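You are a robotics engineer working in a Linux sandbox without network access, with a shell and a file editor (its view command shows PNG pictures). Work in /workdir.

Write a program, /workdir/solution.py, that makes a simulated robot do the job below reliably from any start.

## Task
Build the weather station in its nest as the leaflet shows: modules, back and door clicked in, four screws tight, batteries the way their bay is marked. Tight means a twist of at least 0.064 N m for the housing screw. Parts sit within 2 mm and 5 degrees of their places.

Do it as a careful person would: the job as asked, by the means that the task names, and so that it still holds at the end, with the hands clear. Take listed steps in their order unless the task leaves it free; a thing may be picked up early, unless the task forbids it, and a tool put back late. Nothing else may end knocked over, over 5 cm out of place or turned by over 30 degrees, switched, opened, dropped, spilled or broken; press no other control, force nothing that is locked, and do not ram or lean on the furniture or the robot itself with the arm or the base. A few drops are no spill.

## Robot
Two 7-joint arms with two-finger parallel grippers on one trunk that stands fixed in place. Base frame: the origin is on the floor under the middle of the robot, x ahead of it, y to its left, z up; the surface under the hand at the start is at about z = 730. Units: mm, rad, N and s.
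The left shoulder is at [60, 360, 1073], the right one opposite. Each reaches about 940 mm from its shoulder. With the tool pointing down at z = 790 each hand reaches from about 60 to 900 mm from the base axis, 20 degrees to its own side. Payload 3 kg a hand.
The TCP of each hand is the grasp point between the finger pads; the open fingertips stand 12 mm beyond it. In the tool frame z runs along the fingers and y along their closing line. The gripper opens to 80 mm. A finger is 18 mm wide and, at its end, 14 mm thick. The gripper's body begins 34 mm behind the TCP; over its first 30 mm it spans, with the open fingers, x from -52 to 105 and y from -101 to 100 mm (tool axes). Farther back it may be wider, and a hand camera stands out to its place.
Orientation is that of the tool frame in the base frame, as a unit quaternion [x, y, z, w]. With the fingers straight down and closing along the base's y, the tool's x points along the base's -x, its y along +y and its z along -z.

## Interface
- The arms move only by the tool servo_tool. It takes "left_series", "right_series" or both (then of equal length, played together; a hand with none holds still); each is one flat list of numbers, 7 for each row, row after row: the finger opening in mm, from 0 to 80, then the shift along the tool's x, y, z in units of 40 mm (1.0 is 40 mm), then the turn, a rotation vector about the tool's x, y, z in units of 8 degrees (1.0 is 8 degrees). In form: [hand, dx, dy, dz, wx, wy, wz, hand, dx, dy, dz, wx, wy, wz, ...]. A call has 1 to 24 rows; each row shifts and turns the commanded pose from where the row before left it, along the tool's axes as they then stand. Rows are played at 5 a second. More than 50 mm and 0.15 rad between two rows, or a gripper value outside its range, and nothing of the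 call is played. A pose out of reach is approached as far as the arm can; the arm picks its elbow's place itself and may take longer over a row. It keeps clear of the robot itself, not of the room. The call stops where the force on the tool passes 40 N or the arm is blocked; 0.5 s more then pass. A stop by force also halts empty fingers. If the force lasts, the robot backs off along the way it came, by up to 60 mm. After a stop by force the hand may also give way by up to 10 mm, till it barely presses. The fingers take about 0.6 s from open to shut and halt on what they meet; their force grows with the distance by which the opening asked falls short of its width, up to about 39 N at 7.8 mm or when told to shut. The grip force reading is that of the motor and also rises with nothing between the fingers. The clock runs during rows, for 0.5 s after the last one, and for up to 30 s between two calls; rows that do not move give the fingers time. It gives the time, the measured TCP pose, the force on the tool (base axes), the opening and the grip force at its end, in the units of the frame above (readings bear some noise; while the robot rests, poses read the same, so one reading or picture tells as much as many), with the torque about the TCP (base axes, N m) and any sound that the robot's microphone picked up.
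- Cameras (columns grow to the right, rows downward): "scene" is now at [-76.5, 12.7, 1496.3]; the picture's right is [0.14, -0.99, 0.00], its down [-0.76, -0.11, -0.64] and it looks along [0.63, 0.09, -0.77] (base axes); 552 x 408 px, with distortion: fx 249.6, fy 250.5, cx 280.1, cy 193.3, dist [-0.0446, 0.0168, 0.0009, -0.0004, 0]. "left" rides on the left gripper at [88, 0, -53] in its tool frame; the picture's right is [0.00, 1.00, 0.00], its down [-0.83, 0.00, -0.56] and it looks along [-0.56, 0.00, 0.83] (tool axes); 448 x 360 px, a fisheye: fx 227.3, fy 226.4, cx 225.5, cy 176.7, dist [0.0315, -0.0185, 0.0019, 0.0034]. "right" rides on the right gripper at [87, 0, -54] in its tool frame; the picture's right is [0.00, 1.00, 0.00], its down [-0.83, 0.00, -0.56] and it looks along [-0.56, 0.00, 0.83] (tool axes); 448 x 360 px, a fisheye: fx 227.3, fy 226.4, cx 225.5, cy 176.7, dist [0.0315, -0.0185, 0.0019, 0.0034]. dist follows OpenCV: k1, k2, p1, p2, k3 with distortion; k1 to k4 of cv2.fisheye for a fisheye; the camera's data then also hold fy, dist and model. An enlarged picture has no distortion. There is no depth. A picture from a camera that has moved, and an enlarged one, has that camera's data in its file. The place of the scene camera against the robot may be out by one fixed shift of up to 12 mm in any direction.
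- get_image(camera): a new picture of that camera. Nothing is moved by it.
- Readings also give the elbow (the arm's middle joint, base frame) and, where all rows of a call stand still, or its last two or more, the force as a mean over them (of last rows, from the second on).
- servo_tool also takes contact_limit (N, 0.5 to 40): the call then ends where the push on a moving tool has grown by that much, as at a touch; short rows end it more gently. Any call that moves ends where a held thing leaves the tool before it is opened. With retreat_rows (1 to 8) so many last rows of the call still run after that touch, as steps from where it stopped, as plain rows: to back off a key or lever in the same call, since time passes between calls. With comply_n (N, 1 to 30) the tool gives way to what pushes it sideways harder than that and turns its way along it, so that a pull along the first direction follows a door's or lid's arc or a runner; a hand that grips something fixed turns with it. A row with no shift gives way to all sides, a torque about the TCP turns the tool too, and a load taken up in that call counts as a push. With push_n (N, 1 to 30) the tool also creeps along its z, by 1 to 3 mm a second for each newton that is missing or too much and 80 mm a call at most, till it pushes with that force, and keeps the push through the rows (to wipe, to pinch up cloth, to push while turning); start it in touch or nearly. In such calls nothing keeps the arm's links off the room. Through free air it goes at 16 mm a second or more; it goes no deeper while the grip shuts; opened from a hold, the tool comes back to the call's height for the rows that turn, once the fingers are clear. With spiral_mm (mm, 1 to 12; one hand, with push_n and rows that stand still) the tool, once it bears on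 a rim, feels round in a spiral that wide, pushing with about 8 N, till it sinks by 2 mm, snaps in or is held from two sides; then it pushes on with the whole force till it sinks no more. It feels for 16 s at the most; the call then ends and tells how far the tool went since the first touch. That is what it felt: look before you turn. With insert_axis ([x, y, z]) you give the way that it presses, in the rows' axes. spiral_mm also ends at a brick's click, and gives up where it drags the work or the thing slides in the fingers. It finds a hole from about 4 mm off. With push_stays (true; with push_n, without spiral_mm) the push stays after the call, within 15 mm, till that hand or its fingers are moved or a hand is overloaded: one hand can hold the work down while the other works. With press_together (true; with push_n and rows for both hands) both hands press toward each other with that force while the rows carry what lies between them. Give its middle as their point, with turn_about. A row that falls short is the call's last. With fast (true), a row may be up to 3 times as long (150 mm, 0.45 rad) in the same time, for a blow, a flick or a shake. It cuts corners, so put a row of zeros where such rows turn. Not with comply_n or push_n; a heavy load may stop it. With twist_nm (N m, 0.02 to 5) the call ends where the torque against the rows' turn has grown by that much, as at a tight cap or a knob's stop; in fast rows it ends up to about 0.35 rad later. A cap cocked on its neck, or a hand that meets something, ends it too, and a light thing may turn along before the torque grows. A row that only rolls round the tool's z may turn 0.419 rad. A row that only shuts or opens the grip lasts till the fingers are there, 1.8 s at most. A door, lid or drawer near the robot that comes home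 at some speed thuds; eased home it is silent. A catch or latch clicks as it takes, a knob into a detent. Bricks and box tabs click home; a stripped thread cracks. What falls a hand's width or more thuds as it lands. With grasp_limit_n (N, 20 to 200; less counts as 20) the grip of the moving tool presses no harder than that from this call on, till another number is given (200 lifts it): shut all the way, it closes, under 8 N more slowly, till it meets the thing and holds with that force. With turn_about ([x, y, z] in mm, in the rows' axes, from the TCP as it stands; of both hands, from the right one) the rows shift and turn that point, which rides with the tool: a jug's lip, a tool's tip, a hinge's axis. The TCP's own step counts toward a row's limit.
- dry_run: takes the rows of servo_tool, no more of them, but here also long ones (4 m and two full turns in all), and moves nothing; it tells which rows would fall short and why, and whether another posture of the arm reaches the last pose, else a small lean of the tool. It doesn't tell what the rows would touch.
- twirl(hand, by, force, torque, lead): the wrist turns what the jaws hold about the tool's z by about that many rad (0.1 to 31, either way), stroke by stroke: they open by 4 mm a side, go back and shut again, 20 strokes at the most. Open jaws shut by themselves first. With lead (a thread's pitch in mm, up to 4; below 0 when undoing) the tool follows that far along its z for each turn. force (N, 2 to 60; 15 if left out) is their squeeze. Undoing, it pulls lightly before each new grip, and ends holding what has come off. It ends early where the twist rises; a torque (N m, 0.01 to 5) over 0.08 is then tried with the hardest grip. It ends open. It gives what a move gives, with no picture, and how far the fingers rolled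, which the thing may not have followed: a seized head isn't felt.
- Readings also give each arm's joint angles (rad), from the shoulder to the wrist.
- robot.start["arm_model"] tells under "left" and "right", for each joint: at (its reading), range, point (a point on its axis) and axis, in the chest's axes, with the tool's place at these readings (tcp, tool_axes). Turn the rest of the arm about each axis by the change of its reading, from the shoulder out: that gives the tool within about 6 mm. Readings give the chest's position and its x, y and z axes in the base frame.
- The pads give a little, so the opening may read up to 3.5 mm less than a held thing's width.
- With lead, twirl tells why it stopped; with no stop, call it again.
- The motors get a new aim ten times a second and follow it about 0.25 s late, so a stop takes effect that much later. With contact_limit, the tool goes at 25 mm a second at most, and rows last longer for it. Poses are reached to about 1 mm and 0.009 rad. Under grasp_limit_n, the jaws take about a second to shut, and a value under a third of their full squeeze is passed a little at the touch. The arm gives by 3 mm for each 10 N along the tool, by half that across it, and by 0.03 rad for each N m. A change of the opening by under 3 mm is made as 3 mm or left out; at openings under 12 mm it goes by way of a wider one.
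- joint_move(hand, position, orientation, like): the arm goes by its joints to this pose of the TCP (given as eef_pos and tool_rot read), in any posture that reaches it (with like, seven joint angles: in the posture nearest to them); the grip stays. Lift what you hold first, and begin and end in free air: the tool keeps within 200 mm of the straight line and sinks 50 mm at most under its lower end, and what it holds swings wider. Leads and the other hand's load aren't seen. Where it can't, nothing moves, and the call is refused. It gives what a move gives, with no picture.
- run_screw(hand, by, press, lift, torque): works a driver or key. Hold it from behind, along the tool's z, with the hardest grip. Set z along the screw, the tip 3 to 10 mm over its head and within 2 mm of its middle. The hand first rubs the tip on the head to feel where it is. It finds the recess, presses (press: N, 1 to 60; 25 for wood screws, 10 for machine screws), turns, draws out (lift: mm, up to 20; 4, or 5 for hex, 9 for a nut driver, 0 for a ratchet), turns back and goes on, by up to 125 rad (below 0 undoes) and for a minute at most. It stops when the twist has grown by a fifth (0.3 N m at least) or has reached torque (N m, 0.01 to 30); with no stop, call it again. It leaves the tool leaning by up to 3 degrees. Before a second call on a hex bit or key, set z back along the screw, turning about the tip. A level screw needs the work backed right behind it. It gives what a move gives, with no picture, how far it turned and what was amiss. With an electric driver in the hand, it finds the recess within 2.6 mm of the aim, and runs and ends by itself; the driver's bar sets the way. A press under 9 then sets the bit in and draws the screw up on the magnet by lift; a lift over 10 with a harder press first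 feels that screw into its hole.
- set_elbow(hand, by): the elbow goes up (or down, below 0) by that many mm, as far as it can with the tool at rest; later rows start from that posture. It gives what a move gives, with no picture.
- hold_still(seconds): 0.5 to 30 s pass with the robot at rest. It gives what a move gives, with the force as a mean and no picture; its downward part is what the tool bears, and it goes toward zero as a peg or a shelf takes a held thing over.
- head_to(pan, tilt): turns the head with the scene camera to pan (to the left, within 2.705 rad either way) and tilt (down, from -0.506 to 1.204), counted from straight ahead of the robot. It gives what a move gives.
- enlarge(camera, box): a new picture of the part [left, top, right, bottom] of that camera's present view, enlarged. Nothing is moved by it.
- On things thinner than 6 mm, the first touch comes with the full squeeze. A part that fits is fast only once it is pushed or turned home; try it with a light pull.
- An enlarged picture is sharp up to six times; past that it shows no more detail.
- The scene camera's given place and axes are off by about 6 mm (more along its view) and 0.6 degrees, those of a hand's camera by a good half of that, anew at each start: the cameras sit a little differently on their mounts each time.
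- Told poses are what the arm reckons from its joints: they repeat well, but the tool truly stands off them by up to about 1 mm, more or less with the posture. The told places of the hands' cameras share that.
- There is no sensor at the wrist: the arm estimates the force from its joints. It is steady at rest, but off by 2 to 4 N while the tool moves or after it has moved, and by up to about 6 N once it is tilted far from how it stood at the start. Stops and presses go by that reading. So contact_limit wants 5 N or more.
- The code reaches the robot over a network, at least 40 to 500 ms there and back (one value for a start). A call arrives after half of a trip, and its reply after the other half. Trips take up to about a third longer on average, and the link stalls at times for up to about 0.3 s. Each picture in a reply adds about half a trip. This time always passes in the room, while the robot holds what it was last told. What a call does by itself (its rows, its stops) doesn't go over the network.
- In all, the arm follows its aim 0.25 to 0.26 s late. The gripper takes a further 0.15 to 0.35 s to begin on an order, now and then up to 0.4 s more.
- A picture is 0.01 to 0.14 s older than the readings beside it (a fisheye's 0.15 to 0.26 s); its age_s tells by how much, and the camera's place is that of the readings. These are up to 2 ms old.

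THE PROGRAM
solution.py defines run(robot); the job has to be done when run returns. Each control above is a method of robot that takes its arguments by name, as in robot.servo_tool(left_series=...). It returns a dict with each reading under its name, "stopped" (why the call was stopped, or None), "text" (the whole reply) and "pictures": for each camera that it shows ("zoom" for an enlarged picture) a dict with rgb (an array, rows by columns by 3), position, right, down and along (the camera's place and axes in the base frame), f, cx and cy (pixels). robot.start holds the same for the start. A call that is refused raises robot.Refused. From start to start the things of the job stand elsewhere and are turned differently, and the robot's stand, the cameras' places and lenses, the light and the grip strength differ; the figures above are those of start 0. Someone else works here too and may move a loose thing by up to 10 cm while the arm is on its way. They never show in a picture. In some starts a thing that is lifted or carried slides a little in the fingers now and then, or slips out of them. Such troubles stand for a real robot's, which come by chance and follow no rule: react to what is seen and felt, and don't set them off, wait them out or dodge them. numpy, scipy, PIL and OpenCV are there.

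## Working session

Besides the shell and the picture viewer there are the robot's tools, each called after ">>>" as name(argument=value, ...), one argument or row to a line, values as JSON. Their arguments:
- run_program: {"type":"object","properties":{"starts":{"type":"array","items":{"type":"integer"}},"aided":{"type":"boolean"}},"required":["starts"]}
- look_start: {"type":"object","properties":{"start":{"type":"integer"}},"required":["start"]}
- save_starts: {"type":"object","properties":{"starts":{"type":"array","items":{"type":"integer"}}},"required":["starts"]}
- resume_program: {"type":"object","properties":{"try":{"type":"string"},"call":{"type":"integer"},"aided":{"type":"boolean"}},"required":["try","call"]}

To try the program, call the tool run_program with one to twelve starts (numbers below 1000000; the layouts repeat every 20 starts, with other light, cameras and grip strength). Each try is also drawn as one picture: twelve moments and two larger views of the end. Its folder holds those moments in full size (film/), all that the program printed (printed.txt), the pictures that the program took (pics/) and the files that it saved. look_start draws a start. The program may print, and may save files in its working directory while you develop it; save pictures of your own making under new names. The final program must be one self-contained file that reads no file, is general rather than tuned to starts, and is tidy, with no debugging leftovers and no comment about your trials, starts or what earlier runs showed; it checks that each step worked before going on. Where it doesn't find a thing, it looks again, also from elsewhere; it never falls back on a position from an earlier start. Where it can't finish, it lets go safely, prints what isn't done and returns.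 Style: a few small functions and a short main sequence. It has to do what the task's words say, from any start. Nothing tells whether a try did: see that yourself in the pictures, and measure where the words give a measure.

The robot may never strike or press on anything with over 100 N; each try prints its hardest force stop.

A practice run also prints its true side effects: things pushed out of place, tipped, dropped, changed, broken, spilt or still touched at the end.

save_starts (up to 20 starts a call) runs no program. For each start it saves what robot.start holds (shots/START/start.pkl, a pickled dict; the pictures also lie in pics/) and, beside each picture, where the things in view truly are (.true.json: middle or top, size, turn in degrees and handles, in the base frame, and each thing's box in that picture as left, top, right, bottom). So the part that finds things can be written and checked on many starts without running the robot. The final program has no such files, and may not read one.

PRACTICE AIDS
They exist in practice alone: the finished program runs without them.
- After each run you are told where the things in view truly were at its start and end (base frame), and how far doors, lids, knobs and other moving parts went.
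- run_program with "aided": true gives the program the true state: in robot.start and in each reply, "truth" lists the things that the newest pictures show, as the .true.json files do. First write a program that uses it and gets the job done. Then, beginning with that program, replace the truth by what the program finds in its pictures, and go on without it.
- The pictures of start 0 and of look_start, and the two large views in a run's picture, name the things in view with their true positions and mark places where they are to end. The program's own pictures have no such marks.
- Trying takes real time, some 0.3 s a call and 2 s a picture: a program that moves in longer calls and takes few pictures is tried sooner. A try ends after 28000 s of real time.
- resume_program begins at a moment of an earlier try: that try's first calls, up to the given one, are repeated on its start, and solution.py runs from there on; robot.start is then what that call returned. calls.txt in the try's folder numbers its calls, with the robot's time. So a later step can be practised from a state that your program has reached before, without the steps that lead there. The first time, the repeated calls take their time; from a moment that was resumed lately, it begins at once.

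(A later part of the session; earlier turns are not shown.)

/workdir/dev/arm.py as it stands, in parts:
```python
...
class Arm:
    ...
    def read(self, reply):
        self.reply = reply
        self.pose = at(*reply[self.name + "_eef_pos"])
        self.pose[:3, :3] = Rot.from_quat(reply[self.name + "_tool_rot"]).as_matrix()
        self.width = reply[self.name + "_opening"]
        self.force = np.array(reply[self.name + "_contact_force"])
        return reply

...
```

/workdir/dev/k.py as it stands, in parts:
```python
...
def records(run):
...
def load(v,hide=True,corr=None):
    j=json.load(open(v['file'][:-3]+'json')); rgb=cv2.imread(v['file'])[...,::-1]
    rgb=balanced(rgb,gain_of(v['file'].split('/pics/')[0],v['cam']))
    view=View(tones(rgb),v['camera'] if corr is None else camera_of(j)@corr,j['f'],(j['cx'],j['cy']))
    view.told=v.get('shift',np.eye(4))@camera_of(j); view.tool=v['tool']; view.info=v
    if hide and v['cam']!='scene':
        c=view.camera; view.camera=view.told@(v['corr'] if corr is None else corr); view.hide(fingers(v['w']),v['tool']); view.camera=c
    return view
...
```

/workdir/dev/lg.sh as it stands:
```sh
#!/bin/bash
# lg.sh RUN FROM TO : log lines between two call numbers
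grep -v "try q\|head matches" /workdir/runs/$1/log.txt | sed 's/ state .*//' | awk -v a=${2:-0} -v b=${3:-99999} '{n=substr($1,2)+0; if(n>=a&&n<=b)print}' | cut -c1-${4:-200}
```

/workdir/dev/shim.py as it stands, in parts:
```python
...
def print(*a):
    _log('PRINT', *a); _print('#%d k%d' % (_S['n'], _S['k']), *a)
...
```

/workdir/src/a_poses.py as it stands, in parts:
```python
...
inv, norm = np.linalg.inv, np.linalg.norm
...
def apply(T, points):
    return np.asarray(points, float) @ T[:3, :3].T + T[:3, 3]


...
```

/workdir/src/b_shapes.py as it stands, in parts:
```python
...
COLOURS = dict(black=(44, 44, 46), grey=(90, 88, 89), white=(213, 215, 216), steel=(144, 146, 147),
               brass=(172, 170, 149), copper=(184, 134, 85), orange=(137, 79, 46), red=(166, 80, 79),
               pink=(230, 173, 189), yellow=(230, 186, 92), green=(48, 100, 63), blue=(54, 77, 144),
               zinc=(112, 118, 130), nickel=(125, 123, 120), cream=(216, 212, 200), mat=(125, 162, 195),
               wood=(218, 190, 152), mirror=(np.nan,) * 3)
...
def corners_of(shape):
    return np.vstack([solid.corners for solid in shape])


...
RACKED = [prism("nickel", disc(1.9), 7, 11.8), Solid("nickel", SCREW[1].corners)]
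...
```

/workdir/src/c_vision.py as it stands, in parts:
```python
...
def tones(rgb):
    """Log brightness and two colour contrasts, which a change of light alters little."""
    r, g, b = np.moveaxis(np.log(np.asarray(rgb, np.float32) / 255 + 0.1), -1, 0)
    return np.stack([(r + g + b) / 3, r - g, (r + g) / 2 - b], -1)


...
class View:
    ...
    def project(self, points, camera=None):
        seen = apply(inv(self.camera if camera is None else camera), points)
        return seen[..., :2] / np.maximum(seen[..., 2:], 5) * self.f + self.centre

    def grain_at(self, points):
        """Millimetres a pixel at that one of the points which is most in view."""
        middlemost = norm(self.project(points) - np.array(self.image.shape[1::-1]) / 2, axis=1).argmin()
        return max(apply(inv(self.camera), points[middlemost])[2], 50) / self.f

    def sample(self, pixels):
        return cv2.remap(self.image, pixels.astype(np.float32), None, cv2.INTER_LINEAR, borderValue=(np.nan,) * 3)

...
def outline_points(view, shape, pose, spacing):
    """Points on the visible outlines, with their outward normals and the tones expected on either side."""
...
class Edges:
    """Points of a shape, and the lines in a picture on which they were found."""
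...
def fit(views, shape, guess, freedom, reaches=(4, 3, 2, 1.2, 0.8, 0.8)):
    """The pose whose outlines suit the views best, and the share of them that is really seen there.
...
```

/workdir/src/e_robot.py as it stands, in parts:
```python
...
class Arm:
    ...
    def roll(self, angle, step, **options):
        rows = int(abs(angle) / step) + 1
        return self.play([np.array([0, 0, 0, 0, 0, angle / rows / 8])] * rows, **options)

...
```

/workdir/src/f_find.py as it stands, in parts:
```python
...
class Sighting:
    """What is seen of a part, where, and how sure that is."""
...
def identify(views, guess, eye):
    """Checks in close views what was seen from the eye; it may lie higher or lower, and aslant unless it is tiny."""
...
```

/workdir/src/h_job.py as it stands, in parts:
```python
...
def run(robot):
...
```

View /workdir/dev/m.png

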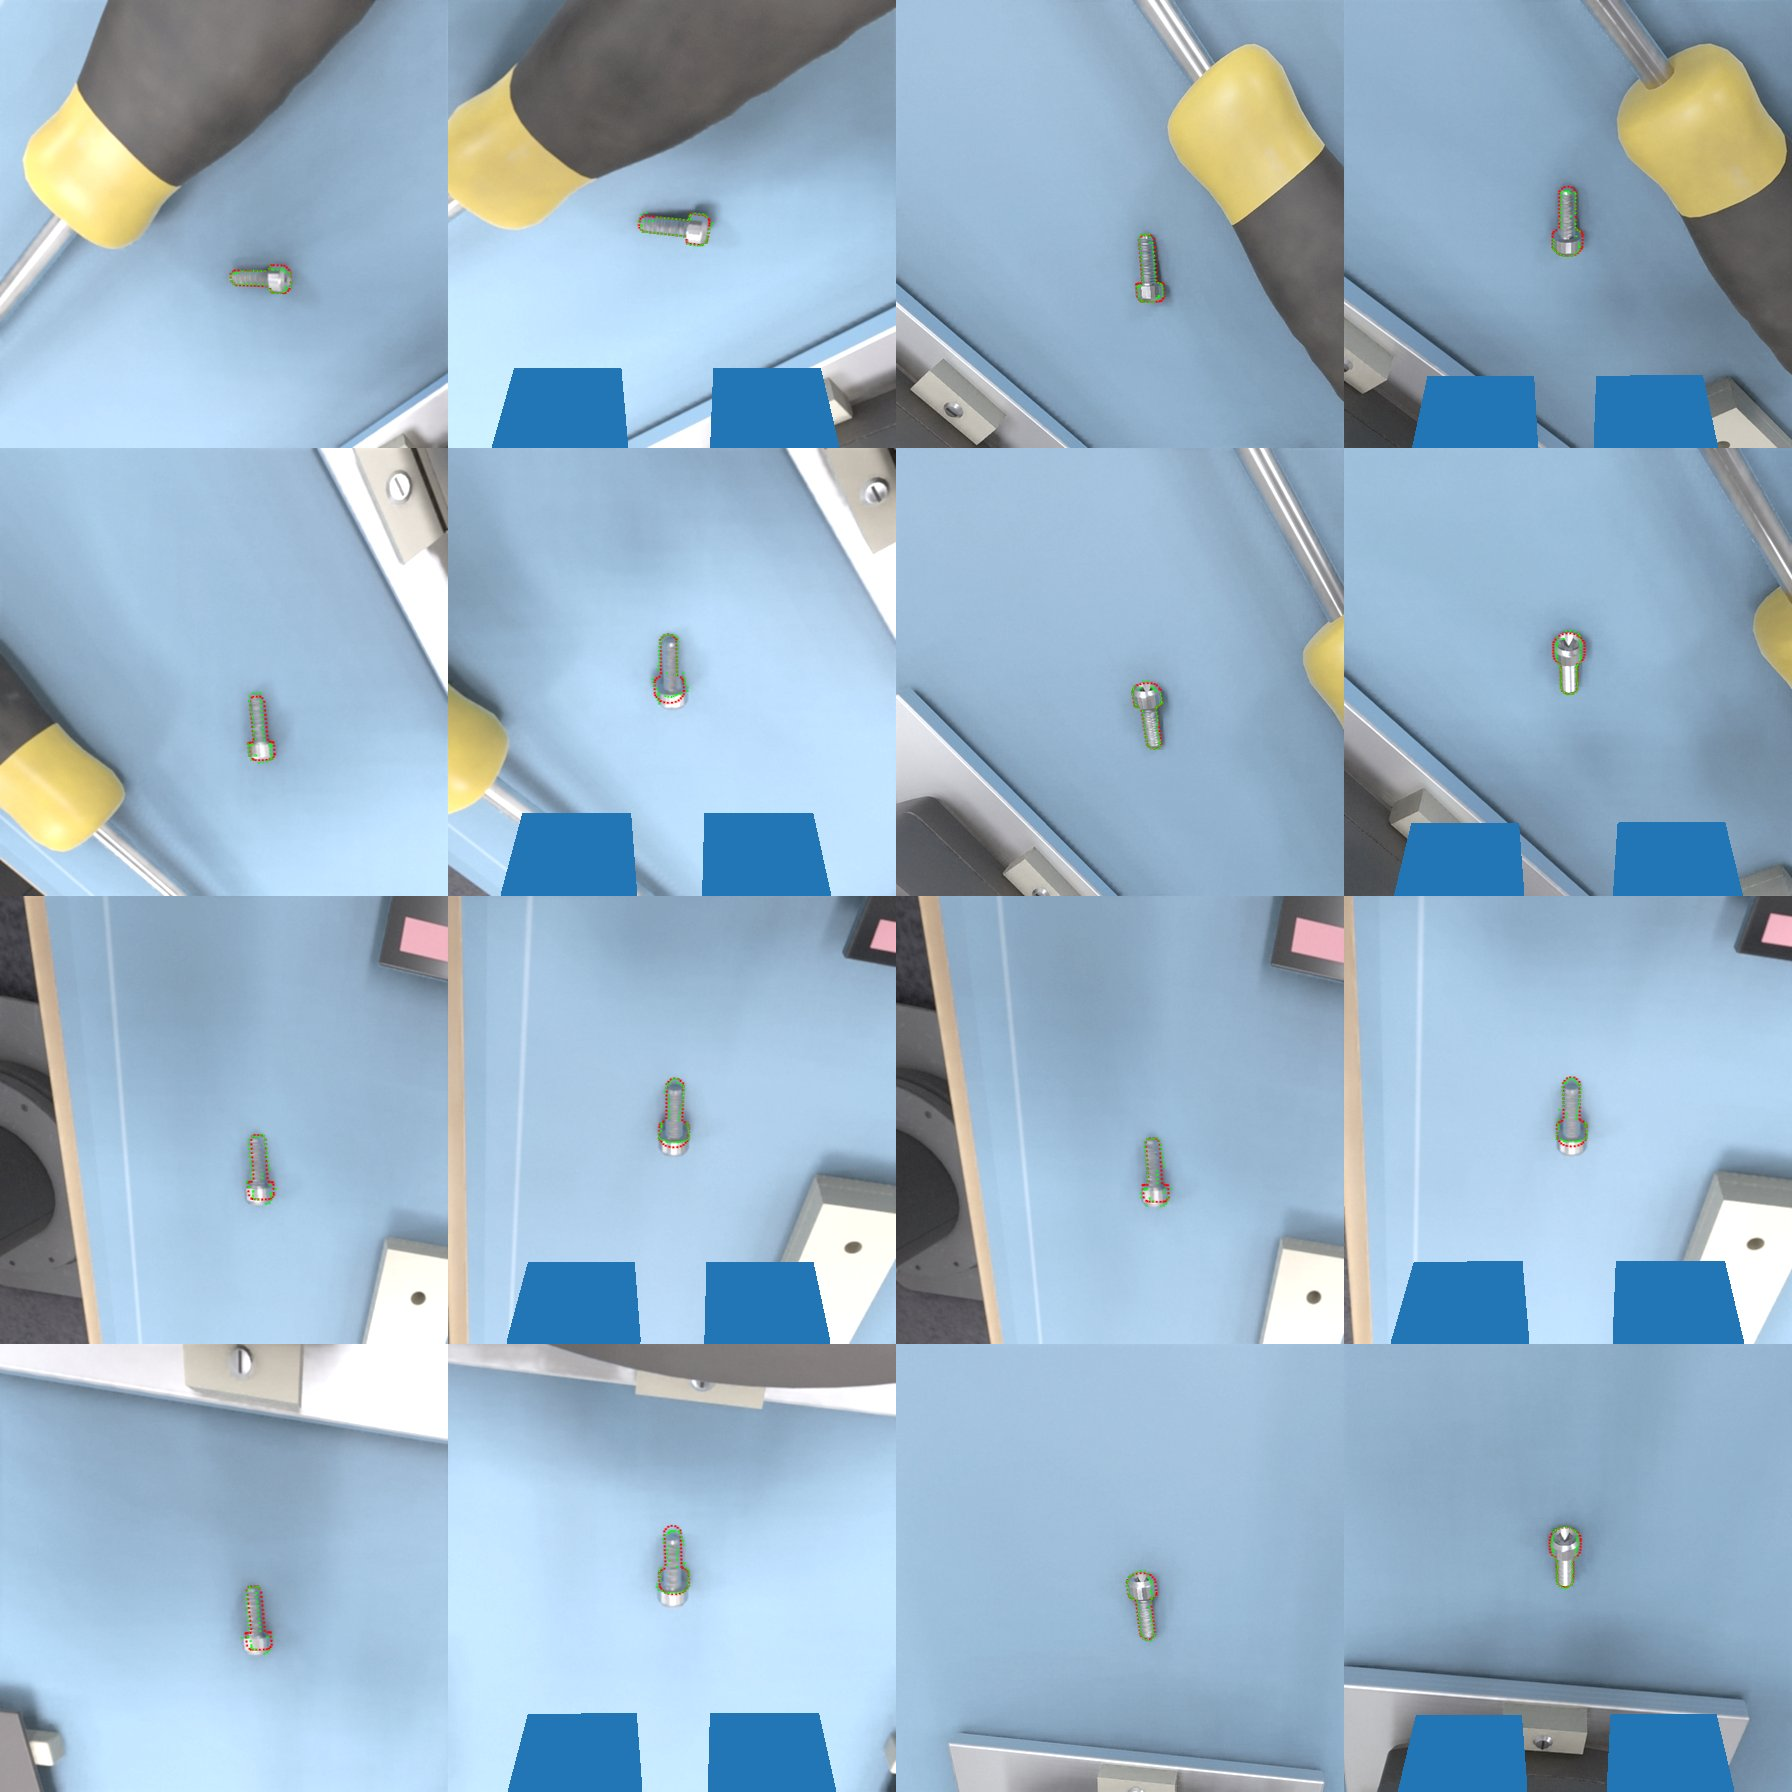

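```bash
cd /workdir/dev && nproc && cat > u3.py <<'EOF'
exec(open('/workdir/dev/k.py').read())
from multiprocessing import Pool
old_find_edges, old_outline = find_edges, outline_points
def make(mode,k=2,sh=3):
    def fe(view, shape, pose, reach):
        grain = view.grain_at(apply(pose, corners_of(shape)))
        points, normals, inside, outside = outline_points(view, shape, pose, 4 * grain)
        if not len(points): return Edges(view, points, normals, normals, grain, 0)
        shiny = np.isin(inside[:,0], [tones([COLOURS[c]])[0,0] for c in ('zinc','nickel')]) if mode else np.zeros(len(points),bool)
        span = int(reach / grain) + 4
        across, pixels = np.arange(-span, span + 1), view.project(apply(pose, points))
        lines = pixels[:, None] + across[:, None] * normals[:, None]
        profiles = sum(view.sample(lines + s * normals[:, None, ::-1] * [1, -1]) for s in (-1.3, 0, 1.3)) / 3
        seen = np.isfinite(profiles[:, span - 3:span + 4]).all((1, 2))
        outside = np.where(np.isnan(outside), profiles[:, -3:].mean(1), outside)[:,None]
        before, after = np.roll(profiles, sh, axis=1), np.roll(profiles, -sh, axis=1)
        ins = np.where(shiny[:,None,None], before, inside[:,None])
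        contrast = outside - ins
        contrast /= norm(contrast, axis=2, keepdims=True) + 1e-6
        slope = np.nan_to_num((gaussian_filter1d(profiles, 1, axis=1, order=1, truncate=2.5) * contrast).sum(2))
        left, mid, right = slope[:, :-2], slope[:, 1:-1], slope[:, 2:]
        foreign = np.nan_to_num(np.where(shiny[:,None], k/2*norm(after-outside,axis=2), norm(np.roll(profiles, 3, axis=1) - ins, axis=2)), nan=1)
        trust = np.exp(-(across / span) ** 2) / (1 + (2 * foreign) ** 2)
        merit = (mid > left) * (mid >= right) * (mid > 0.02) * np.sqrt(abs(mid)) * trust[:, 1:-1]
        rows = np.nonzero(seen & (merit.max(1) > 0))[0]
        peak = rows, merit[rows].argmax(1)
        offset = across[1:-1][peak[1]] + (right - left)[peak] / (4 * mid - 2 * left - 2 * right)[peak]
        return Edges(view, points[rows], normals[rows], pixels[rows] + offset[:, None] * normals[rows], grain, seen.sum())
    return fe
VAR=dict(old=make(0),k2=make(1,2),k5=make(1,5),k10=make(1,10),k5s2=make(1,5,2))
def one(run):
    global find_edges
    out=[]
    for r in records(run):
        if r['name'] in('SCREW','RACKED') and r['who'] in('take','identify') and all(v['file'] for v in r['views']):
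            S=globals()[r['name']]; T=[t for t in r['truth'] if 'housing screw' in t['name'] and 'rest' not in t['name']]
            if not T: continue
            V=[load(v) for v in r['views']]; m=apply(r['guess'],(0,0,8)); t=min(T,key=lambda t:norm(t['centre']-m))
            real=norm(t['centre']-m)<6 and (t['tilt']<20)==(S is RACKED)
            res={}
            for n,fe in VAR.items():
                find_edges=fe
                if r['who']=='take': p,q=fit(V,S,r['guess'],np.array([3,3,2,1.5,1.5,4]))
                else: s=identify(V,Sighting(S,r['guess']),r['more']); p,q=s.pose,s.score
                res[n]=np.r_[apply(p,(0,0,8))-t['centre'],q]
            out.append((run[-3:],r['n'],r['who'],r['name'],real,res))
    return out
if __name__=='__main__':
    runs=[os.path.basename(p) for p in sorted(glob.glob('/workdir/runs/05[23]_*'))]
    O=sum(Pool(8).map(one,runs),[]); pickle.dump(O,open('u3.pkl','wb'))
    for name in('SCREW','RACKED'):
      for who in('identify','take'):
        for n in VAR:
            a=np.array([o[5][n] for o in O if o[2]==who and o[3]==name and o[4]]); f=np.array([o[5][n][3] for o in O if o[2]==who and o[3]==name and not o[4]]+[0])
            print(name,who,'%-5s'%n,len(a),'z med %.2f sd %.2f  |z|>1.5: %d  xy>1.5: %d  q pct'%(np.median(a[:,2]),a[:,2].std(),(abs(a[:,2])>1.5).sum(),(norm(a[:,:2],axis=1)>1.5).sum()),np.percentile(a[:,3],[0,10,50]),'false',len(f)-1,np.sort(f)[-4:])
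EOF
time python3 u3.py
```

```text
2
SCREW identify old   81 z med -0.62 sd 0.74  |z|>1.5: 12  xy>1.5: 0  q pct [0.34 0.46 0.6 ] false 20 [0.42 0.44 0.5  0.52]
SCREW identify k2    81 z med -0.74 sd 1.42  |z|>1.5: 24  xy>1.5: 10  q pct [0.5  0.56 0.63] false 20 [0.5  0.52 0.52 0.54]
SCREW identify k5    81 z med -0.26 sd 1.04  |z|>1.5: 15  xy>1.5: 6  q pct [0.45 0.55 0.63] false 20 [0.5  0.51 0.51 0.53]
SCREW identify k10   81 z med -0.19 sd 0.94  |z|>1.5: 13  xy>1.5: 11  q pct [0.47 0.52 0.59] false 20 [0.5  0.5  0.52 0.52]
SCREW identify k5s2  81 z med -0.22 sd 1.12  |z|>1.5: 18  xy>1.5: 5  q pct [0.46 0.51 0.6 ] false 20 [0.5  0.51 0.51 0.55]
SCREW take old   79 z med -0.60 sd 1.02  |z|>1.5: 9  xy>1.5: 5  q pct [0.28 0.37 0.5 ] false 6 [0.37 0.38 0.39 0.48]
SCREW take k2    79 z med -0.71 sd 0.73  |z|>1.5: 8  xy>1.5: 10  q pct [0.43 0.54 0.62] false 6 [0.47 0.49 0.49 0.56]
SCREW take k5    79 z med -0.73 sd 0.83  |z|>1.5: 12  xy>1.5: 8  q pct [0.44 0.53 0.6 ] false 6 [0.49 0.5  0.51 0.51]
SCREW take k10   79 z med -0.80 sd 0.89  |z|>1.5: 12  xy>1.5: 13  q pct [0.38 0.49 0.58] false 6 [0.45 0.48 0.51 0.52]
SCREW take k5s2  79 z med -0.71 sd 0.94  |z|>1.5: 11  xy>1.5: 10  q pct [0.45 0.52 0.59] false 6 [0.49 0.49 0.51 0.53]
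RACKED identify old   12 z med 0.01 sd 0.27  |z|>1.5: 0  xy>1.5: 0  q pct [0.57 0.66 0.73] false 1 [0.   0.35]
RACKED identify k2    12 z med -0.02 sd 0.22  |z|>1.5: 0  xy>1.5: 0  q pct [0.72 0.74 0.78] false 1 [0.   0.34]
RACKED identify k5    12 z med 0.03 sd 0.23  |z|>1.5: 0  xy>1.5: 0  q pct [0.72 0.74 0.78] false 1 [0.   0.35]
RACKED identify k10   12 z med 0.11 sd 0.23  |z|>1.5: 0  xy>1.5: 0  q pct [0.72 0.74 0.79] false 1 [0.   0.31]
RACKED identify k5s2  12 z med -0.01 sd 0.35  |z|>1.5: 0  xy>1.5: 0  q pct [0.69 0.72 0.77] false 1 [0.  0.3]
RACKED take old   12 z med 0.55 sd 1.23  |z|>1.5: 2  xy>1.5: 0  q pct [0.49 0.5  0.72] false 0 [0]
RACKED take k2    12 z med 0.68 sd 0.67  |z|>1.5: 2  xy>1.5: 1  q pct [0.48 0.53 0.8 ] false 0 [0]
RACKED take k5    12 z med 0.26 sd 0.60  |z|>1.5: 1  xy>1.5: 1  q pct [0.54 0.61 0.79] false 0 [0]
RACKED take k10   12 z med 0.15 sd 0.60  |z|>1.5: 2  xy>1.5: 0  q pct [0.63 0.69 0.77] false 0 [0]
RACKED take k5s2  12 z med 0.36 sd 0.55  |z|>1.5: 2  xy>1.5: 1  q pct [0.52 0.59 0.77] false 0 [0]
real	1m5.315s
user	1m54.682s
sys	0m1.270s
```

```bash
cd /workdir/dev && python3 - <<'EOF'
s=open('u3.py').read()
i=s.index('def make'); j=s.index('def one')
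s=s[:i]+'''def make(w,wf=None):
    wf=w if wf is None else wf
    def fe(view, shape, pose, reach):
        grain = view.grain_at(apply(pose, corners_of(shape)))
        points, normals, inside, outside = outline_points(view, shape, pose, 4 * grain)
        if not len(points): return Edges(view, points, normals, normals, grain, 0)
        span = int(reach / grain) + 4
        across, pixels = np.arange(-span, span + 1), view.project(apply(pose, points))
        lines = pixels[:, None] + across[:, None] * normals[:, None]
        profiles = sum(view.sample(lines + s * normals[:, None, ::-1] * [1, -1]) for s in (-1.3, 0, 1.3)) / 3
        seen = np.isfinite(profiles[:, span - 3:span + 4]).all((1, 2))
        contrast = (np.where(np.isnan(outside), profiles[:, -3:].mean(1), outside) - inside)*[w,1,1]
        contrast /= norm(contrast, axis=1, keepdims=True) + 1e-6
        slope = np.nan_to_num((gaussian_filter1d(profiles, 1, axis=1, order=1, truncate=2.5) * contrast[:, None]).sum(2))
        left, mid, right = slope[:, :-2], slope[:, 1:-1], slope[:, 2:]
        foreign = np.nan_to_num(norm((np.roll(profiles, 3, axis=1) - inside[:, None])*[wf,1,1], axis=2), nan=1)
        trust = np.exp(-(across / span) ** 2) / (1 + (2 * foreign) ** 2)
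        merit = (mid > left) * (mid >= right) * (mid > 0.02) * np.sqrt(abs(mid)) * trust[:, 1:-1]
        rows = np.nonzero(seen & (merit.max(1) > 0))[0]
        peak = rows, merit[rows].argmax(1)
        offset = across[1:-1][peak[1]] + (right - left)[peak] / (4 * mid - 2 * left - 2 * right)[peak]
        return Edges(view, points[rows], normals[rows], pixels[rows] + offset[:, None] * normals[rows], grain, seen.sum())
    return fe
VAR={'old':make(1),'w0':make(0),'w.08':make(.08),'w.15':make(.15),'w.3':make(.3)}
'''+s[j:]
open('u4.py','w').write(s)
EOF
time python3 u4.py
```

```text
SCREW identify old   81 z med -0.62 sd 0.74  |z|>1.5: 12  xy>1.5: 0  q pct [0.34 0.46 0.6 ] false 20 [0.42 0.44 0.5  0.52]
SCREW identify w0    81 z med -1.03 sd 0.97  |z|>1.5: 31  xy>1.5: 8  q pct [0.3  0.39 0.47] false 20 [0.35 0.38 0.39 0.41]
SCREW identify w.08  81 z med -1.03 sd 0.93  |z|>1.5: 31  xy>1.5: 10  q pct [0.33 0.38 0.52] false 20 [0.38 0.39 0.4  0.47]
SCREW identify w.15  81 z med -0.97 sd 0.89  |z|>1.5: 29  xy>1.5: 10  q pct [0.34 0.41 0.54] false 20 [0.38 0.39 0.4  0.47]
SCREW identify w.3   81 z med -0.82 sd 0.83  |z|>1.5: 24  xy>1.5: 5  q pct [0.34 0.41 0.56] false 20 [0.38 0.4  0.41 0.48]
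SCREW take old   79 z med -0.60 sd 1.02  |z|>1.5: 9  xy>1.5: 5  q pct [0.28 0.37 0.5 ] false 6 [0.37 0.38 0.39 0.48]
SCREW take w0    79 z med -0.70 sd 0.77  |z|>1.5: 16  xy>1.5: 9  q pct [0.25 0.32 0.43] false 6 [0.3  0.36 0.39 0.44]
SCREW take w.08  79 z med -0.65 sd 0.76  |z|>1.5: 13  xy>1.5: 7  q pct [0.24 0.36 0.43] false 6 [0.33 0.38 0.4  0.44]
SCREW take w.15  79 z med -0.61 sd 0.71  |z|>1.5: 14  xy>1.5: 6  q pct [0.26 0.35 0.43] false 6 [0.37 0.39 0.44 0.44]
SCREW take w.3   79 z med -0.58 sd 0.63  |z|>1.5: 10  xy>1.5: 3  q pct [0.3  0.35 0.46] false 6 [0.38 0.41 0.43 0.44]
RACKED identify old   12 z med 0.01 sd 0.27  |z|>1.5: 0  xy>1.5: 0  q pct [0.57 0.66 0.73] false 1 [0.   0.35]
RACKED identify w0    12 z med 3.01 sd 1.48  |z|>1.5: 8  xy>1.5: 0  q pct [0.31 0.39 0.52] false 1 [0. 0.]
RACKED identify w.08  12 z med -0.10 sd 1.03  |z|>1.5: 2  xy>1.5: 0  q pct [0.53 0.62 0.7 ] false 1 [0.   0.23]
RACKED identify w.15  12 z med -0.15 sd 0.18  |z|>1.5: 0  xy>1.5: 0  q pct [0.57 0.61 0.73] false 1 [0.   0.26]
RACKED identify w.3   12 z med -0.20 sd 0.30  |z|>1.5: 0  xy>1.5: 0  q pct [0.6  0.63 0.73] false 1 [0.   0.34]
RACKED take old   12 z med 0.55 sd 1.23  |z|>1.5: 2  xy>1.5: 0  q pct [0.49 0.5  0.72] false 0 [0]
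RACKED take w0    12 z med 1.55 sd 1.14  |z|>1.5: 6  xy>1.5: 2  q pct [0.34 0.39 0.52] false 0 [0]
RACKED take w.08  12 z med 1.38 sd 1.30  |z|>1.5: 5  xy>1.5: 0  q pct [0.5  0.52 0.64] false 0 [0]
RACKED take w.15  12 z med 0.81 sd 1.29  |z|>1.5: 3  xy>1.5: 0  q pct [0.52 0.52 0.64] false 0 [0]
RACKED take w.3   12 z med 0.77 sd 1.31  |z|>1.5: 3  xy>1.5: 1  q pct [0.48 0.5  0.67] false 0 [0]
real	1m6.008s
user	1m49.417s
sys	0m1.030s
```

```bash
cd /workdir && F='roll 2\|stopped in row 2\|locate BACK\|MOUNT'; dev/lg.sh 053_start209 195 230 170 | grep -v "$F"; echo; dev/lg.sh 053_start209 590 790 170 | grep -v "$F" | head -70
```

```text
#203 257s   hand matches 0.36[ 479. -136.] 0.32[470. -82.] 0.30[495. -57.] 0.22[475. -64.]
#207 262s   identify right SCREW s0.36 q0.18 [ 485.9 -142.5  735.8] lean[-57.1 -54.8] yaw-136.4 TRUE d=[ 2.4 52.2 -3.7] yaw51.0 tilt80
#211 266s   identify right SCREW s0.32 q0.71 [477.3 -83.1 739.4] lean[-13.2 -78.4] yaw-99.3 TRUE d=[-0.4  0.2 -0.1] yaw-68.0 tilt80
#215 271s  TAKE screw pass left pitch 0 placer right twist 98 stretch 535 open 13
#221 284s   fit take SCREW q0.50 moved [ 0.3  0.1 -0.3] [0.3 0.8 1.5] [477.6 -82.8 739. ] lean[-10.9 -77.9] yaw-97.9 TRUE d=[-0.2  0.3 -0.5] yaw-68.0 tilt80
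#227 291s   lower left left 11.9 err [ 0.5 -0.4 12. ] [-0.1  0.1  0.2] [480.  -83.5 761.4] lean[-0.1  0.1] yaw172 F [-1.0, 1.0, 1.4]
#227 291s PRINT Trying again: the fingers have no room at the screw.

#598 838s   lower left left 0.2 err [-0.   0.4  0.3] [ 0.1 -0.5 -0.1] [468.6  -5.5 955.7] lean[10.2 -0.5] yaw-90 F [-0.3, 0.3, 0.6]
#599 839s   gripped left screw fit w 6.2 slip [-0.6  0.   0.3] [-0.  -0.1  0. ]
#605 850s   fit check_load SCREW q0.31 moved [ 0.2 -0.   2.1] [-0.   0.4 -0. ]
#605 850s     slip [-0.4 -0.   2.3] [-0.   0.3 -0. ] w 6.2 TRUE d=[ 0.2  1.4 -3. ] yaw-44.0 tilt1
#612 858s   lower left left 6.6 err [0.  0.9 6.1] [0.2 0.5 0.3] [550.9  31.5 802.8] lean[-0.1  0.2] yaw-90 F [0.0, 1.1, 1.0]
#615 860s   fit check_load SCREW q0.09 moved [0.2 0.2 0.5] [-0.1  1.   0. ]
#615 860s     slip [-0.3  0.2  2.8] [-0.1  1.3 -0. ] w 6.2 TRUE d=[-0.3  0.9 -3.5] yaw-44.0 tilt2
#622 868s   lower left left 5.9 err [0.5 0.3 6. ] [ 0.4 -0.2 -0.2] [551.2  31.  803.1] lean[-1.  -0.3] yaw-90 F [0.5, 1.1, 0.7]
#625 871s   fit check_load SCREW q0.29 moved [ 0.4 -0.1  3.4] [ 0.1  0.6 -0. ]
#625 871s     slip [0.  0.1 6.2] [-0.   1.9 -0. ] w 6.2 TRUE d=[-0.   1.5 -7.1] yaw-44.0 tilt3
#625 871s PRINT Trying again: the screw has slid in the fingers.
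#634 886s   lower left left -0.2 err [ 0.4  0.1 -0.2] [-0.2  0.2 -0.1] [ 469.  -200.7  765.6] lean[-2.1  0.5] yaw-99 F [-0.2, 1.3, -0.3]
#640 897s   hand matches 0.32[ 468. -204.] 0.30[ 470. -202.] 0.15[ 580. -205.] 0.14[ 566. -207.]
#644 904s   identify right SCREW s0.32 q0.37 [ 457.  -207.7  748.1] lean[-29.   75.1] yaw111.1 TRUE d=[-3.6 -1.9  3.4] yaw-68.0 tilt0
#649 914s  TAKE screw pass right pitch 0 placer left twist 45 stretch 352 open 13
#652 921s     joint_move left  [381.8, 521.3, 949.6] F [-1.1, 0.8, 0.2] T [-0.15, -0.17, 0.03] 
#656 926s   fit take SCREW q0.37 moved [-0.4 -0.1  1. ] [ 0.  -0.1 -0.5] [ 456.6 -207.8  749. ] lean[-28.4  75.3] yaw110.6 TRUE d=[-4.  -2.   4.4] yaw-68.0 tilt0
#664 935s   lower right left -0.2 err [ 0.1 -0.1 -0.2] [-0.2  0.2  0.1] [ 454.8 -208.5  759.3] lean[-0.2  0.2] yaw21 F [-2.1, 0.6, 0.9]
#666 938s PRINT Trying again: the screw was not gripped.
#669 941s   hand matches 0.34[ 469. -203.] 0.30[ 470. -203.] 0.16[ 562. -208.] 0.15[ 573. -205.]
#673 948s   identify right SCREW s0.34 q0.37 [ 456.8 -207.5  748.4] lean[-26.6  74.7] yaw109.7 TRUE d=[-3.8 -1.9  3.9] yaw-68.0 tilt0
#675 952s  TAKE screw shift right pitch 0 placer None twist 46 stretch 361 open 16
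#680 959s   fit take SCREW q0.39 moved [-0.1  0.2 -0.1] [ 0.  -0.  -0.8] [ 456.7 -207.2  748.2] lean[-25.4  75. ] yaw108.8 TRUE d=[-3.9 -1.7  3.7] yaw-68.0 tilt0
#688 967s   lower right left 0.1 err [-0.1  0.2  0.1] [0.2 0.3 0.2] [ 464.  -204.5  759.7] lean[0.2 0.3] yaw19 F [-1.9, 0.2, 1.2]
#689 969s   gripped right screw shift w 6.4 slip [-0.1  0.   0.1] [-0.  -0.2  0. ]
#691 970s   fit check_load SCREW q0.17 moved [-0.  -0.1  2.5] [ 0.   5.5 -0.1]
#691 970s     slip [ 0.1 -0.1  2.6] [ 0.   5.3 -0.1] w 6.4 TRUE d=[-4.6 -1.8  1.9] yaw-68.0 tilt0
#697 978s   lower right left 7.7 err [ 0.6 -0.   7.7] [-0.1 -0.1 -0.2] [619.5  98.9 759.3] lean[ 5.2 -0.6] yaw84 F [-2.3, 1.1, 0.8]
#702 990s   hand matches 0.34[621. 105.] 0.31[622. 104.] 0.13[723.  23.] 0.13[589.  49.]
#706 996s   identify left SCREW s0.34 q0.42 [609.1 109.7 749. ] lean[34.  72.8] yaw65.1 TRUE d=[-4.8  1.4  4.4] yaw-2.0 tilt0
#711 1008s  TAKE screw pass left pitch 0 placer right twist 44 stretch 524 open 13
#717 1020s   fit take SCREW q0.48 moved [-0.2  0.3  0.3] [ 0.   0.  -0.2] [608.9 110.1 749.3] lean[34.3 72.7] yaw64.9 TRUE d=[-4.9  1.7  4.6] yaw-2.0 tilt0
#725 1028s   lower left left -0.9 err [-0.6  0.1 -0.9] [0.  0.  0.2] [606.6 111.  758.9] lean[-0. -0.] yaw-25 F [-2.2, 1.8, 0.6]
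#727 1031s PRINT Trying again: the screw was not gripped.
#730 1034s   hand matches 0.33[622. 104.] 0.29[621. 104.] 0.16[494.  29.] 0.16[494.  -6.]
#734 1041s   identify left SCREW s0.33 q0.52 [621.5 103.4 754.9] lean[ 126.4 -124.7] yaw-91.7 TRUE d=[ 0.2 -1.8  0.9] yaw-2.0 tilt0
#738 1046s  TAKE screw pass right pitch 0 placer left twist 8 stretch 648 open 13
#744 1059s   fit take SCREW q0.38 moved [-0.5  2.3  0. ] [ 0.4 -1.   0.1] [620.8 105.7 754.9] lean[158.7 -81.7] yaw-147.1 TRUE d=[-0.3  0.5  0.9] yaw-2.0 tilt0
#754 1070s   lower right left -0.4 err [-0.5 -0.3 -0.4] [ 0.2 -0.3 -0.3] [620.2 105.3 759.6] lean[ 0.2 -0.3] yaw92 F [-2.2, 0.3, -0.1]
#755 1071s   gripped right screw pass w 6.2 slip [-0.2  0.  -0.3] [-0.   1.5 -0. ]
#757 1072s   fit check_load SCREW q0.35 moved [-0.1 -0.  -0.2] [-0. -2.  0.]
#757 1072s     slip [-0.3 -0.  -0.4] [-0.  -0.5  0. ] w 6.2 TRUE d=[-0.9  1.3  0.8] yaw-3.0 tilt5
#768 1090s   lower left left -0.4 err [ 0.2 -0.4  0. ] [-0.2 -0.1  0.2] [469.3  16.6 930.4] lean[-90.2  -0.4] yaw0 F [-3.1, -1.8, -0.7]
#773 1099s PRINT Trying again: the screw was not gripped.
#774 1105s   POSTURE right [ 381.2 -519.9  951.2] lean[-0.2 -0.1] yaw30 [-2.608, 0.705, 2.066, 2.761, -0.792, 0.935, -0.403] [-53.1, -511.1, 1339.2]
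#784 1115s   lower right left 3.5 err [-0.2 -0.   3.6] [-0.   0.1 -0.4] [ 468.2 -225.8  759.8] lean[-0.4  0.3] yaw63 F [-0.9, 1.2, 4.6]
#787 1121s   POSTURE right [ 468.2 -225.9  895.2] lean[-0.   0.2] yaw19 [-1.428, 0.115, 1.714, 2.62, -0.213, 0.552, 0.147] [144.1, -373.0, 1388.1]
#788 1121s   hand matches 0.35[ 476. -223.] 0.18[ 574. -204.] 0.14[ 561. -207.] 0.13[ 586. -210.]
#789 1126s   POSTURE right [ 520.9 -181.6  824.9] lean[ 0.1 -0.3] yaw18 [-1.854, -0.49, 2.3, 2.368, 0.738, 0.548, -0.463] [174.0, -187.0, 1326.1]
```

```bash
cd /workdir && F='roll 2\|stopped in row 2\|locate BACK\|MOUNT'; dev/lg.sh 053_start210 335 365 170 | grep -v "$F"; echo; dev/lg.sh 053_start210 610 800 150 | grep -v "$F" | head -50; echo; dev/lg.sh 053_start211 325 356 170 | grep -v "$F"; echo;  dev/lg.sh 053_start203 335 390 230 | grep -v "$F"
```

```text
#336 444s   hand matches 0.37[ 539. -103.] 0.29[517. -18.] 0.27[524. -63.] 0.25[514. -64.]
#340 449s   identify right SCREW s0.37 q0.50 [ 533.9 -108.9  739.1] lean[-64.5  49.4] yaw143.2 TRUE d=[-0.3  0.4 -0.7] yaw-126.0 tilt80
#345 461s  TAKE screw pass right pitch 0 placer left twist 20 stretch 461 open 13
#352 473s   fit take SCREW q0.37 moved [-0.5 -0.2  0.8] [-0.1  0.   1.8] [ 533.6 -109.2  739.9] lean[-66.1  47.3] yaw145.0 TRUE d=[-0.8  0.2  0.1] yaw-126.0 tilt80
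#360 482s   lower right left 1.0 err [ 0.5 -0.3  1. ] [-0.4 -0.2  0. ] [ 533.  -111.2  751.5] lean[-0.4 -0.2] yaw55 F [-1.9, -0.6, 3.3]
#362 484s PRINT Trying again: the screw was not gripped.
#365 488s   hand matches 0.26[ 526. -168.] 0.18[525. -63.] 0.17[514. -64.] 0.16[515. -22.]

#617 815s   hand matches 0.16[733. -21.] 0.15[774. -23.] 0.14[734. -20.] 0.13[774.  -0.]
#621 820s   identify left SCREW s0.16 q0.38 [738.6 -31.1 737.5] lean[-78.6  -3.7] yaw-177.3 
#625 824s   identify left SCREW s0.15 q0.20 [773.9 -12.3 739.8] lean[ 78.7 -19.9] yaw-13.9 
#629 827s   identify left SCREW s0.14 q0.34 [738.  -13.6 738.1] lean[ 77.  -25.2] yaw-18.3 
#631 830s   hand matches 0.20[506.  -5.] 0.17[521.  52.] 0.13[507.  57.] 0.13[515.  56.]
#635 836s   identify left SCREW s0.20 q0.31 [507.9   4.2 738.3] lean[81.  -2.3] yaw-1.9 
#639 840s   identify left SCREW s0.17 q0.35 [512.6  63.  752.5] lean[72.2 34.8] yaw26.1 TRUE d=[-2.   4.9  3.9] yaw-90.0 tilt0
#643 844s   identify left SCREW s0.13 q0.38 [507.1  64.8 739.9] lean[80.9 -2.4] yaw-2.0 TRUE d=[-11.1   5.9  -8.8] yaw-90.0 tilt0
#646 851s   hand matches 0.20[ 490. -402.] 0.19[ 490. -428.] 0.17[ 625. -415.] 0.15[ 657. -518.]
#650 856s   identify right SCREW s0.20 q0.43 [ 491.4 -411.   738.1] lean[-81.1  -6.3] yaw-175.3 
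#652 860s  TAKE screw shift right pitch 0 placer None twist 75 stretch 360 open 24
#657 866s   fit take SCREW q0.35 moved [0.1 0.9 1.5] [ 0.   0.1 -5.7] [ 490.8 -410.1  739.6] lean[-81.3   1.9] yaw179.1 
#665 874s   lower right left 3.5 err [0.3 0.3 3.2] [ 0.2 -0.2  0.3] [ 487.1 -397.6  754.1] lean[ 0.2 -0.2] yaw-41 F [-0.9, -0.2, -1.0]
#665 874s PRINT Trying again: the fingers have no room at the screw.
#668 879s   hand matches 0.17[ 490. -404.] 0.17[ 490. -414.] 0.16[ 570. -480.] 0.16[ 490. -430.]
#672 884s   identify right SCREW s0.17 q0.37 [ 491.2 -396.5  743.4] lean[ 79.5 -18.6] yaw-12.4 
#676 888s   identify right SCREW s0.17 q0.41 [ 491.5 -404.6  738.6] lean[79.3 -5.6] yaw-3.8 
#680 892s   identify right SCREW s0.16 q0.47 [ 575.1 -479.5  745.9] lean[-13.3 -81. ] yaw-99.3 
#682 896s  TAKE screw shift right pitch 0 placer None twist 39 stretch 446 open 25
#687 902s   fit take SCREW q0.29 moved [-1.5 -0.2  1.8] [ 0.   0.  -1.4] [ 573.5 -479.9  747.7] lean[-15.3 -80.6] yaw-100.7 
#694 910s   lower right left -0.0 err [ 0.4  0.8 -0. ] [-0.2  0.  -0.1] [ 564.4 -481.6  758.9] lean[-0.2  0. ] yaw69 F [-1.8, 0.8, 0.0]
#696 912s PRINT Trying again: the screw was not gripped.
#699 917s   hand matches 0.16[ 550. -396.] 0.15[ 679. -482.] 0.13[ 557. -428.] 0.10[ 659. -524.]
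#703 922s   identify right SCREW s0.16 q0.35 [ 542.9 -397.1  736.4] lean[ 7.  77.8] yaw84.5 
#707 927s   identify right SCREW s0.15 q0.24 [ 673.8 -482.7  733.6] lean[-15.6  79.1] yaw100.9 
#711 932s   identify right SCREW s0.13 q0.32 [ 556.5 -419.2  742.4] lean[ 79.8 -11.7] yaw-8.5 
#723 950s   POSTURE left [682.9  18.7 897.8] lean[-0.1 -0.3] yaw-29 [2.857, -1.117, -1.979, 1.457, -1.052, 1.257, 0.49] [368.1, 371.1, 1182.2]
#724 950s   hand matches 0.15[774. -53.] 0.14[774. -68.] 0.13[774. -86.] 0.13[774. -22.]
#725 952s     servo_tool left  [696.3, 3.4, 863.5] F [1.2, 0.6, 0.8] T [-0.26, 0.01, 0.31] left hand out of reach, approached as far as the arm can: r
#726 953s     servo_tool left  [696.0, 3.0, 863.9] F [1.5, 0.6, 0.8] T [-0.26, 0.04, 0.3] left hand out of reach, approached as far as the arm can: ro
#727 954s     servo_tool left  [696.0, 3.0, 863.9] F [1.2, 0.8, 1.2] T [-0.28, 0.01, 0.3] left hand out of reach, approached as far as the arm can: ro
#727 954s PRINT Trying again: the left hand fell short of its aim.
#728 955s     servo_tool left  [696.8, 4.2, 908.0] F [0.0, 1.2, 2.1] T [-0.19, -0.2, 0.11] left hand out of reach, approached as far as the arm can: r
#730 961s     joint_move left  [378.0, 520.1, 949.9] F [-1.0, 1.9, 2.5] T [-0.32, -0.15, 0.19] 
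#742 974s   hand matches 0.16[750. -41.] 0.15[733. -21.] 0.14[734. -21.] 0.14[773. -80.]
#746 979s   identify left SCREW s0.16 q0.28 [754.5 -48.3 735.5] lean[-76.6 -23.7] yaw-162.5 
#750 983s   identify left SCREW s0.15 q0.33 [738.1 -31.  736.2] lean[-77.2   4.2] yaw176.9 
#754 986s   identify left SCREW s0.14 q0.34 [737.4 -13.2 738.9] lean[ 75.7 -24.9] yaw-18.2 
#757 994s   hand matches 0.19[ 490. -430.] 0.15[ 495. -397.] 0.15[ 519. -396.] 0.13[ 576. -478.]
#761 1000s   identify right SCREW s0.19 q0.40 [ 491.1 -435.9  744.5] lean[-80.7 -19.7] yaw-166.7 
#765 1004s   identify right SCREW s0.15 q0.30 [ 505.6 -397.9  737.4] lean[  9.9 -80.6] yaw-83.0 
#769 1008s   identify right SCREW s0.15 q0.23 [ 515.4 -397.3  733.7] lean[14.  76.9] yaw79.6 
#771 1010s   hand matches 0.23[ 490. -404.] 0.16[ 577. -480.] 0.16[ 657. -518.] 0.14[ 555. -331.]
#775 1015s   identify right SCREW s0.23 q0.31 [ 490.7 -412.1  742.9] lean[-80.9  -3.5] yaw-177.8 
#779 1020s   identify right SCREW s0.16 q0.42 [ 583.7 -479.5  744.4] lean[ -9.7 -81.2] yaw-96.8 
#783 1024s   identify right RACKED s0.16 q0.37 [ 670.8 -526.5  730.5] lean[0.4 0.1] yaw-0.6 
#785 1029s   hand matches 0.19[522. -63.] 0.18[515.  47.] 0.13[506.  -9.] 0.13[533.  33.]
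#789 1034s   identify right SCREW s0.19 q0.26 [531.3 -62.  740.2] lean[ -2.9 -81.3] yaw-92.0 
#793 1039s   identify right RACKED s0.18 q0.69 [517.6  51.2 741.8] lean[-1.2 -0.1] yaw19.2 TRUE d=[-0.4  0.4  3.3] yaw-90.0 tilt0
#798 1050s  TAKE screw fit left pitch 0 placer left twist 68 stretch 475 open 17

#334 452s   hand matches 0.38[543.  84.] 0.24[535.  17.] 0.14[534. 100.] 0.14[629. -61.]
#338 457s   identify left SCREW s0.38 q0.68 [543.   75.4 738. ] lean[-78.8   0.8] yaw-179.7 TRUE d=[ 0.1  0.2 -1.4] yaw-150.0 tilt80
#342 463s  TAKE screw pass right pitch 0 placer left twist 3 stretch 573 open 13
#348 476s   fit take SCREW q0.40 moved [-0.2  0.6  0.4] [-0.1 -0.2  1.6] [543.   76.  738.5] lean[-78.9  -1.5] yaw-178.2 TRUE d=[-0.1  0.9 -1. ] yaw-150.0 tilt80
#355 484s   lower right left 9.1 err [-0.1 -0.2  9.2] [ 0.  -0.2  0.3] [542.9  73.9 758.1] lean[ 0.  -0.2] yaw91 F [-0.9, -2.1, 5.1]
#355 484s PRINT Trying again: the fingers have no room at the screw.

#337 484s   identify right SCREW s0.36 q0.56 [ 529.9 -104.6  739.1] lean[-66.3  49.7] yaw143.0 TRUE d=[ 0.7 -0.2 -0.9] yaw-68.0 tilt80
#342 496s  TAKE screw pass right pitch 0 placer left twist 20 stretch 460 open 13
#349 510s   fit take SCREW q0.45 moved [-0.4 -0.2  0.7] [-0.2 -0.1 -1.3] [ 529.3 -104.6  739.8] lean[-65.2  51.1] yaw141.6 TRUE d=[ 0.2 -0.4 -0.2] yaw-68.0 tilt80
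#357 520s   lower right left 1.8 err [-0.3  0.2  2. ] [ 0.2 -0.1 -0. ] [ 527.8 -106.   752.3] lean[ 0.2 -0.1] yaw52 F [-1.3, -0.9, 1.9]
#358 522s   gripped right screw pass w 1.8 slip [0.1 0.  2. ] [-0.  3.  0.]
#359 523s     servo_tool right  [527.5, -106.3, 807.5] F [-0.5, -1.5, 0.0] T [0.02, 0.0, -0.13] stopped in row 4 (right hand): the held thing left the tool; the commanded pose is now the measured one
#359 523s PRINT Trying again: the right hand was stopped: stopped in row 4 (right hand): the held thing left the tool; the commanded pose is now the measured one.
#362 526s   hand matches 0.36[528. -89.] 0.31[518. -96.] 0.19[509.  -6.] 0.18[505. -79.]
#366 536s   identify right SCREW s0.36 q0.61 [522.5 -94.4 738.9] lean[-58.7  54.4] yaw136.3 TRUE d=[-0.1  0.4 -0.7] yaw106.0 tilt80
#371 548s  TAKE screw pass right pitch 0 placer left twist 28 stretch 459 open 13
#378 562s   fit take SCREW q0.50 moved [ 0.1  0.4 -0.2] [-0.2  0.1 -1. ] [522.5 -93.9 738.6] lean[-57.9  55.5] yaw135.2 TRUE d=[-0.1  0.8 -1. ] yaw106.0 tilt80
#389 576s   hand matches 0.40[528. -89.] 0.30[504. -17.] 0.29[509.  -5.] 0.28[517. -95.]
```

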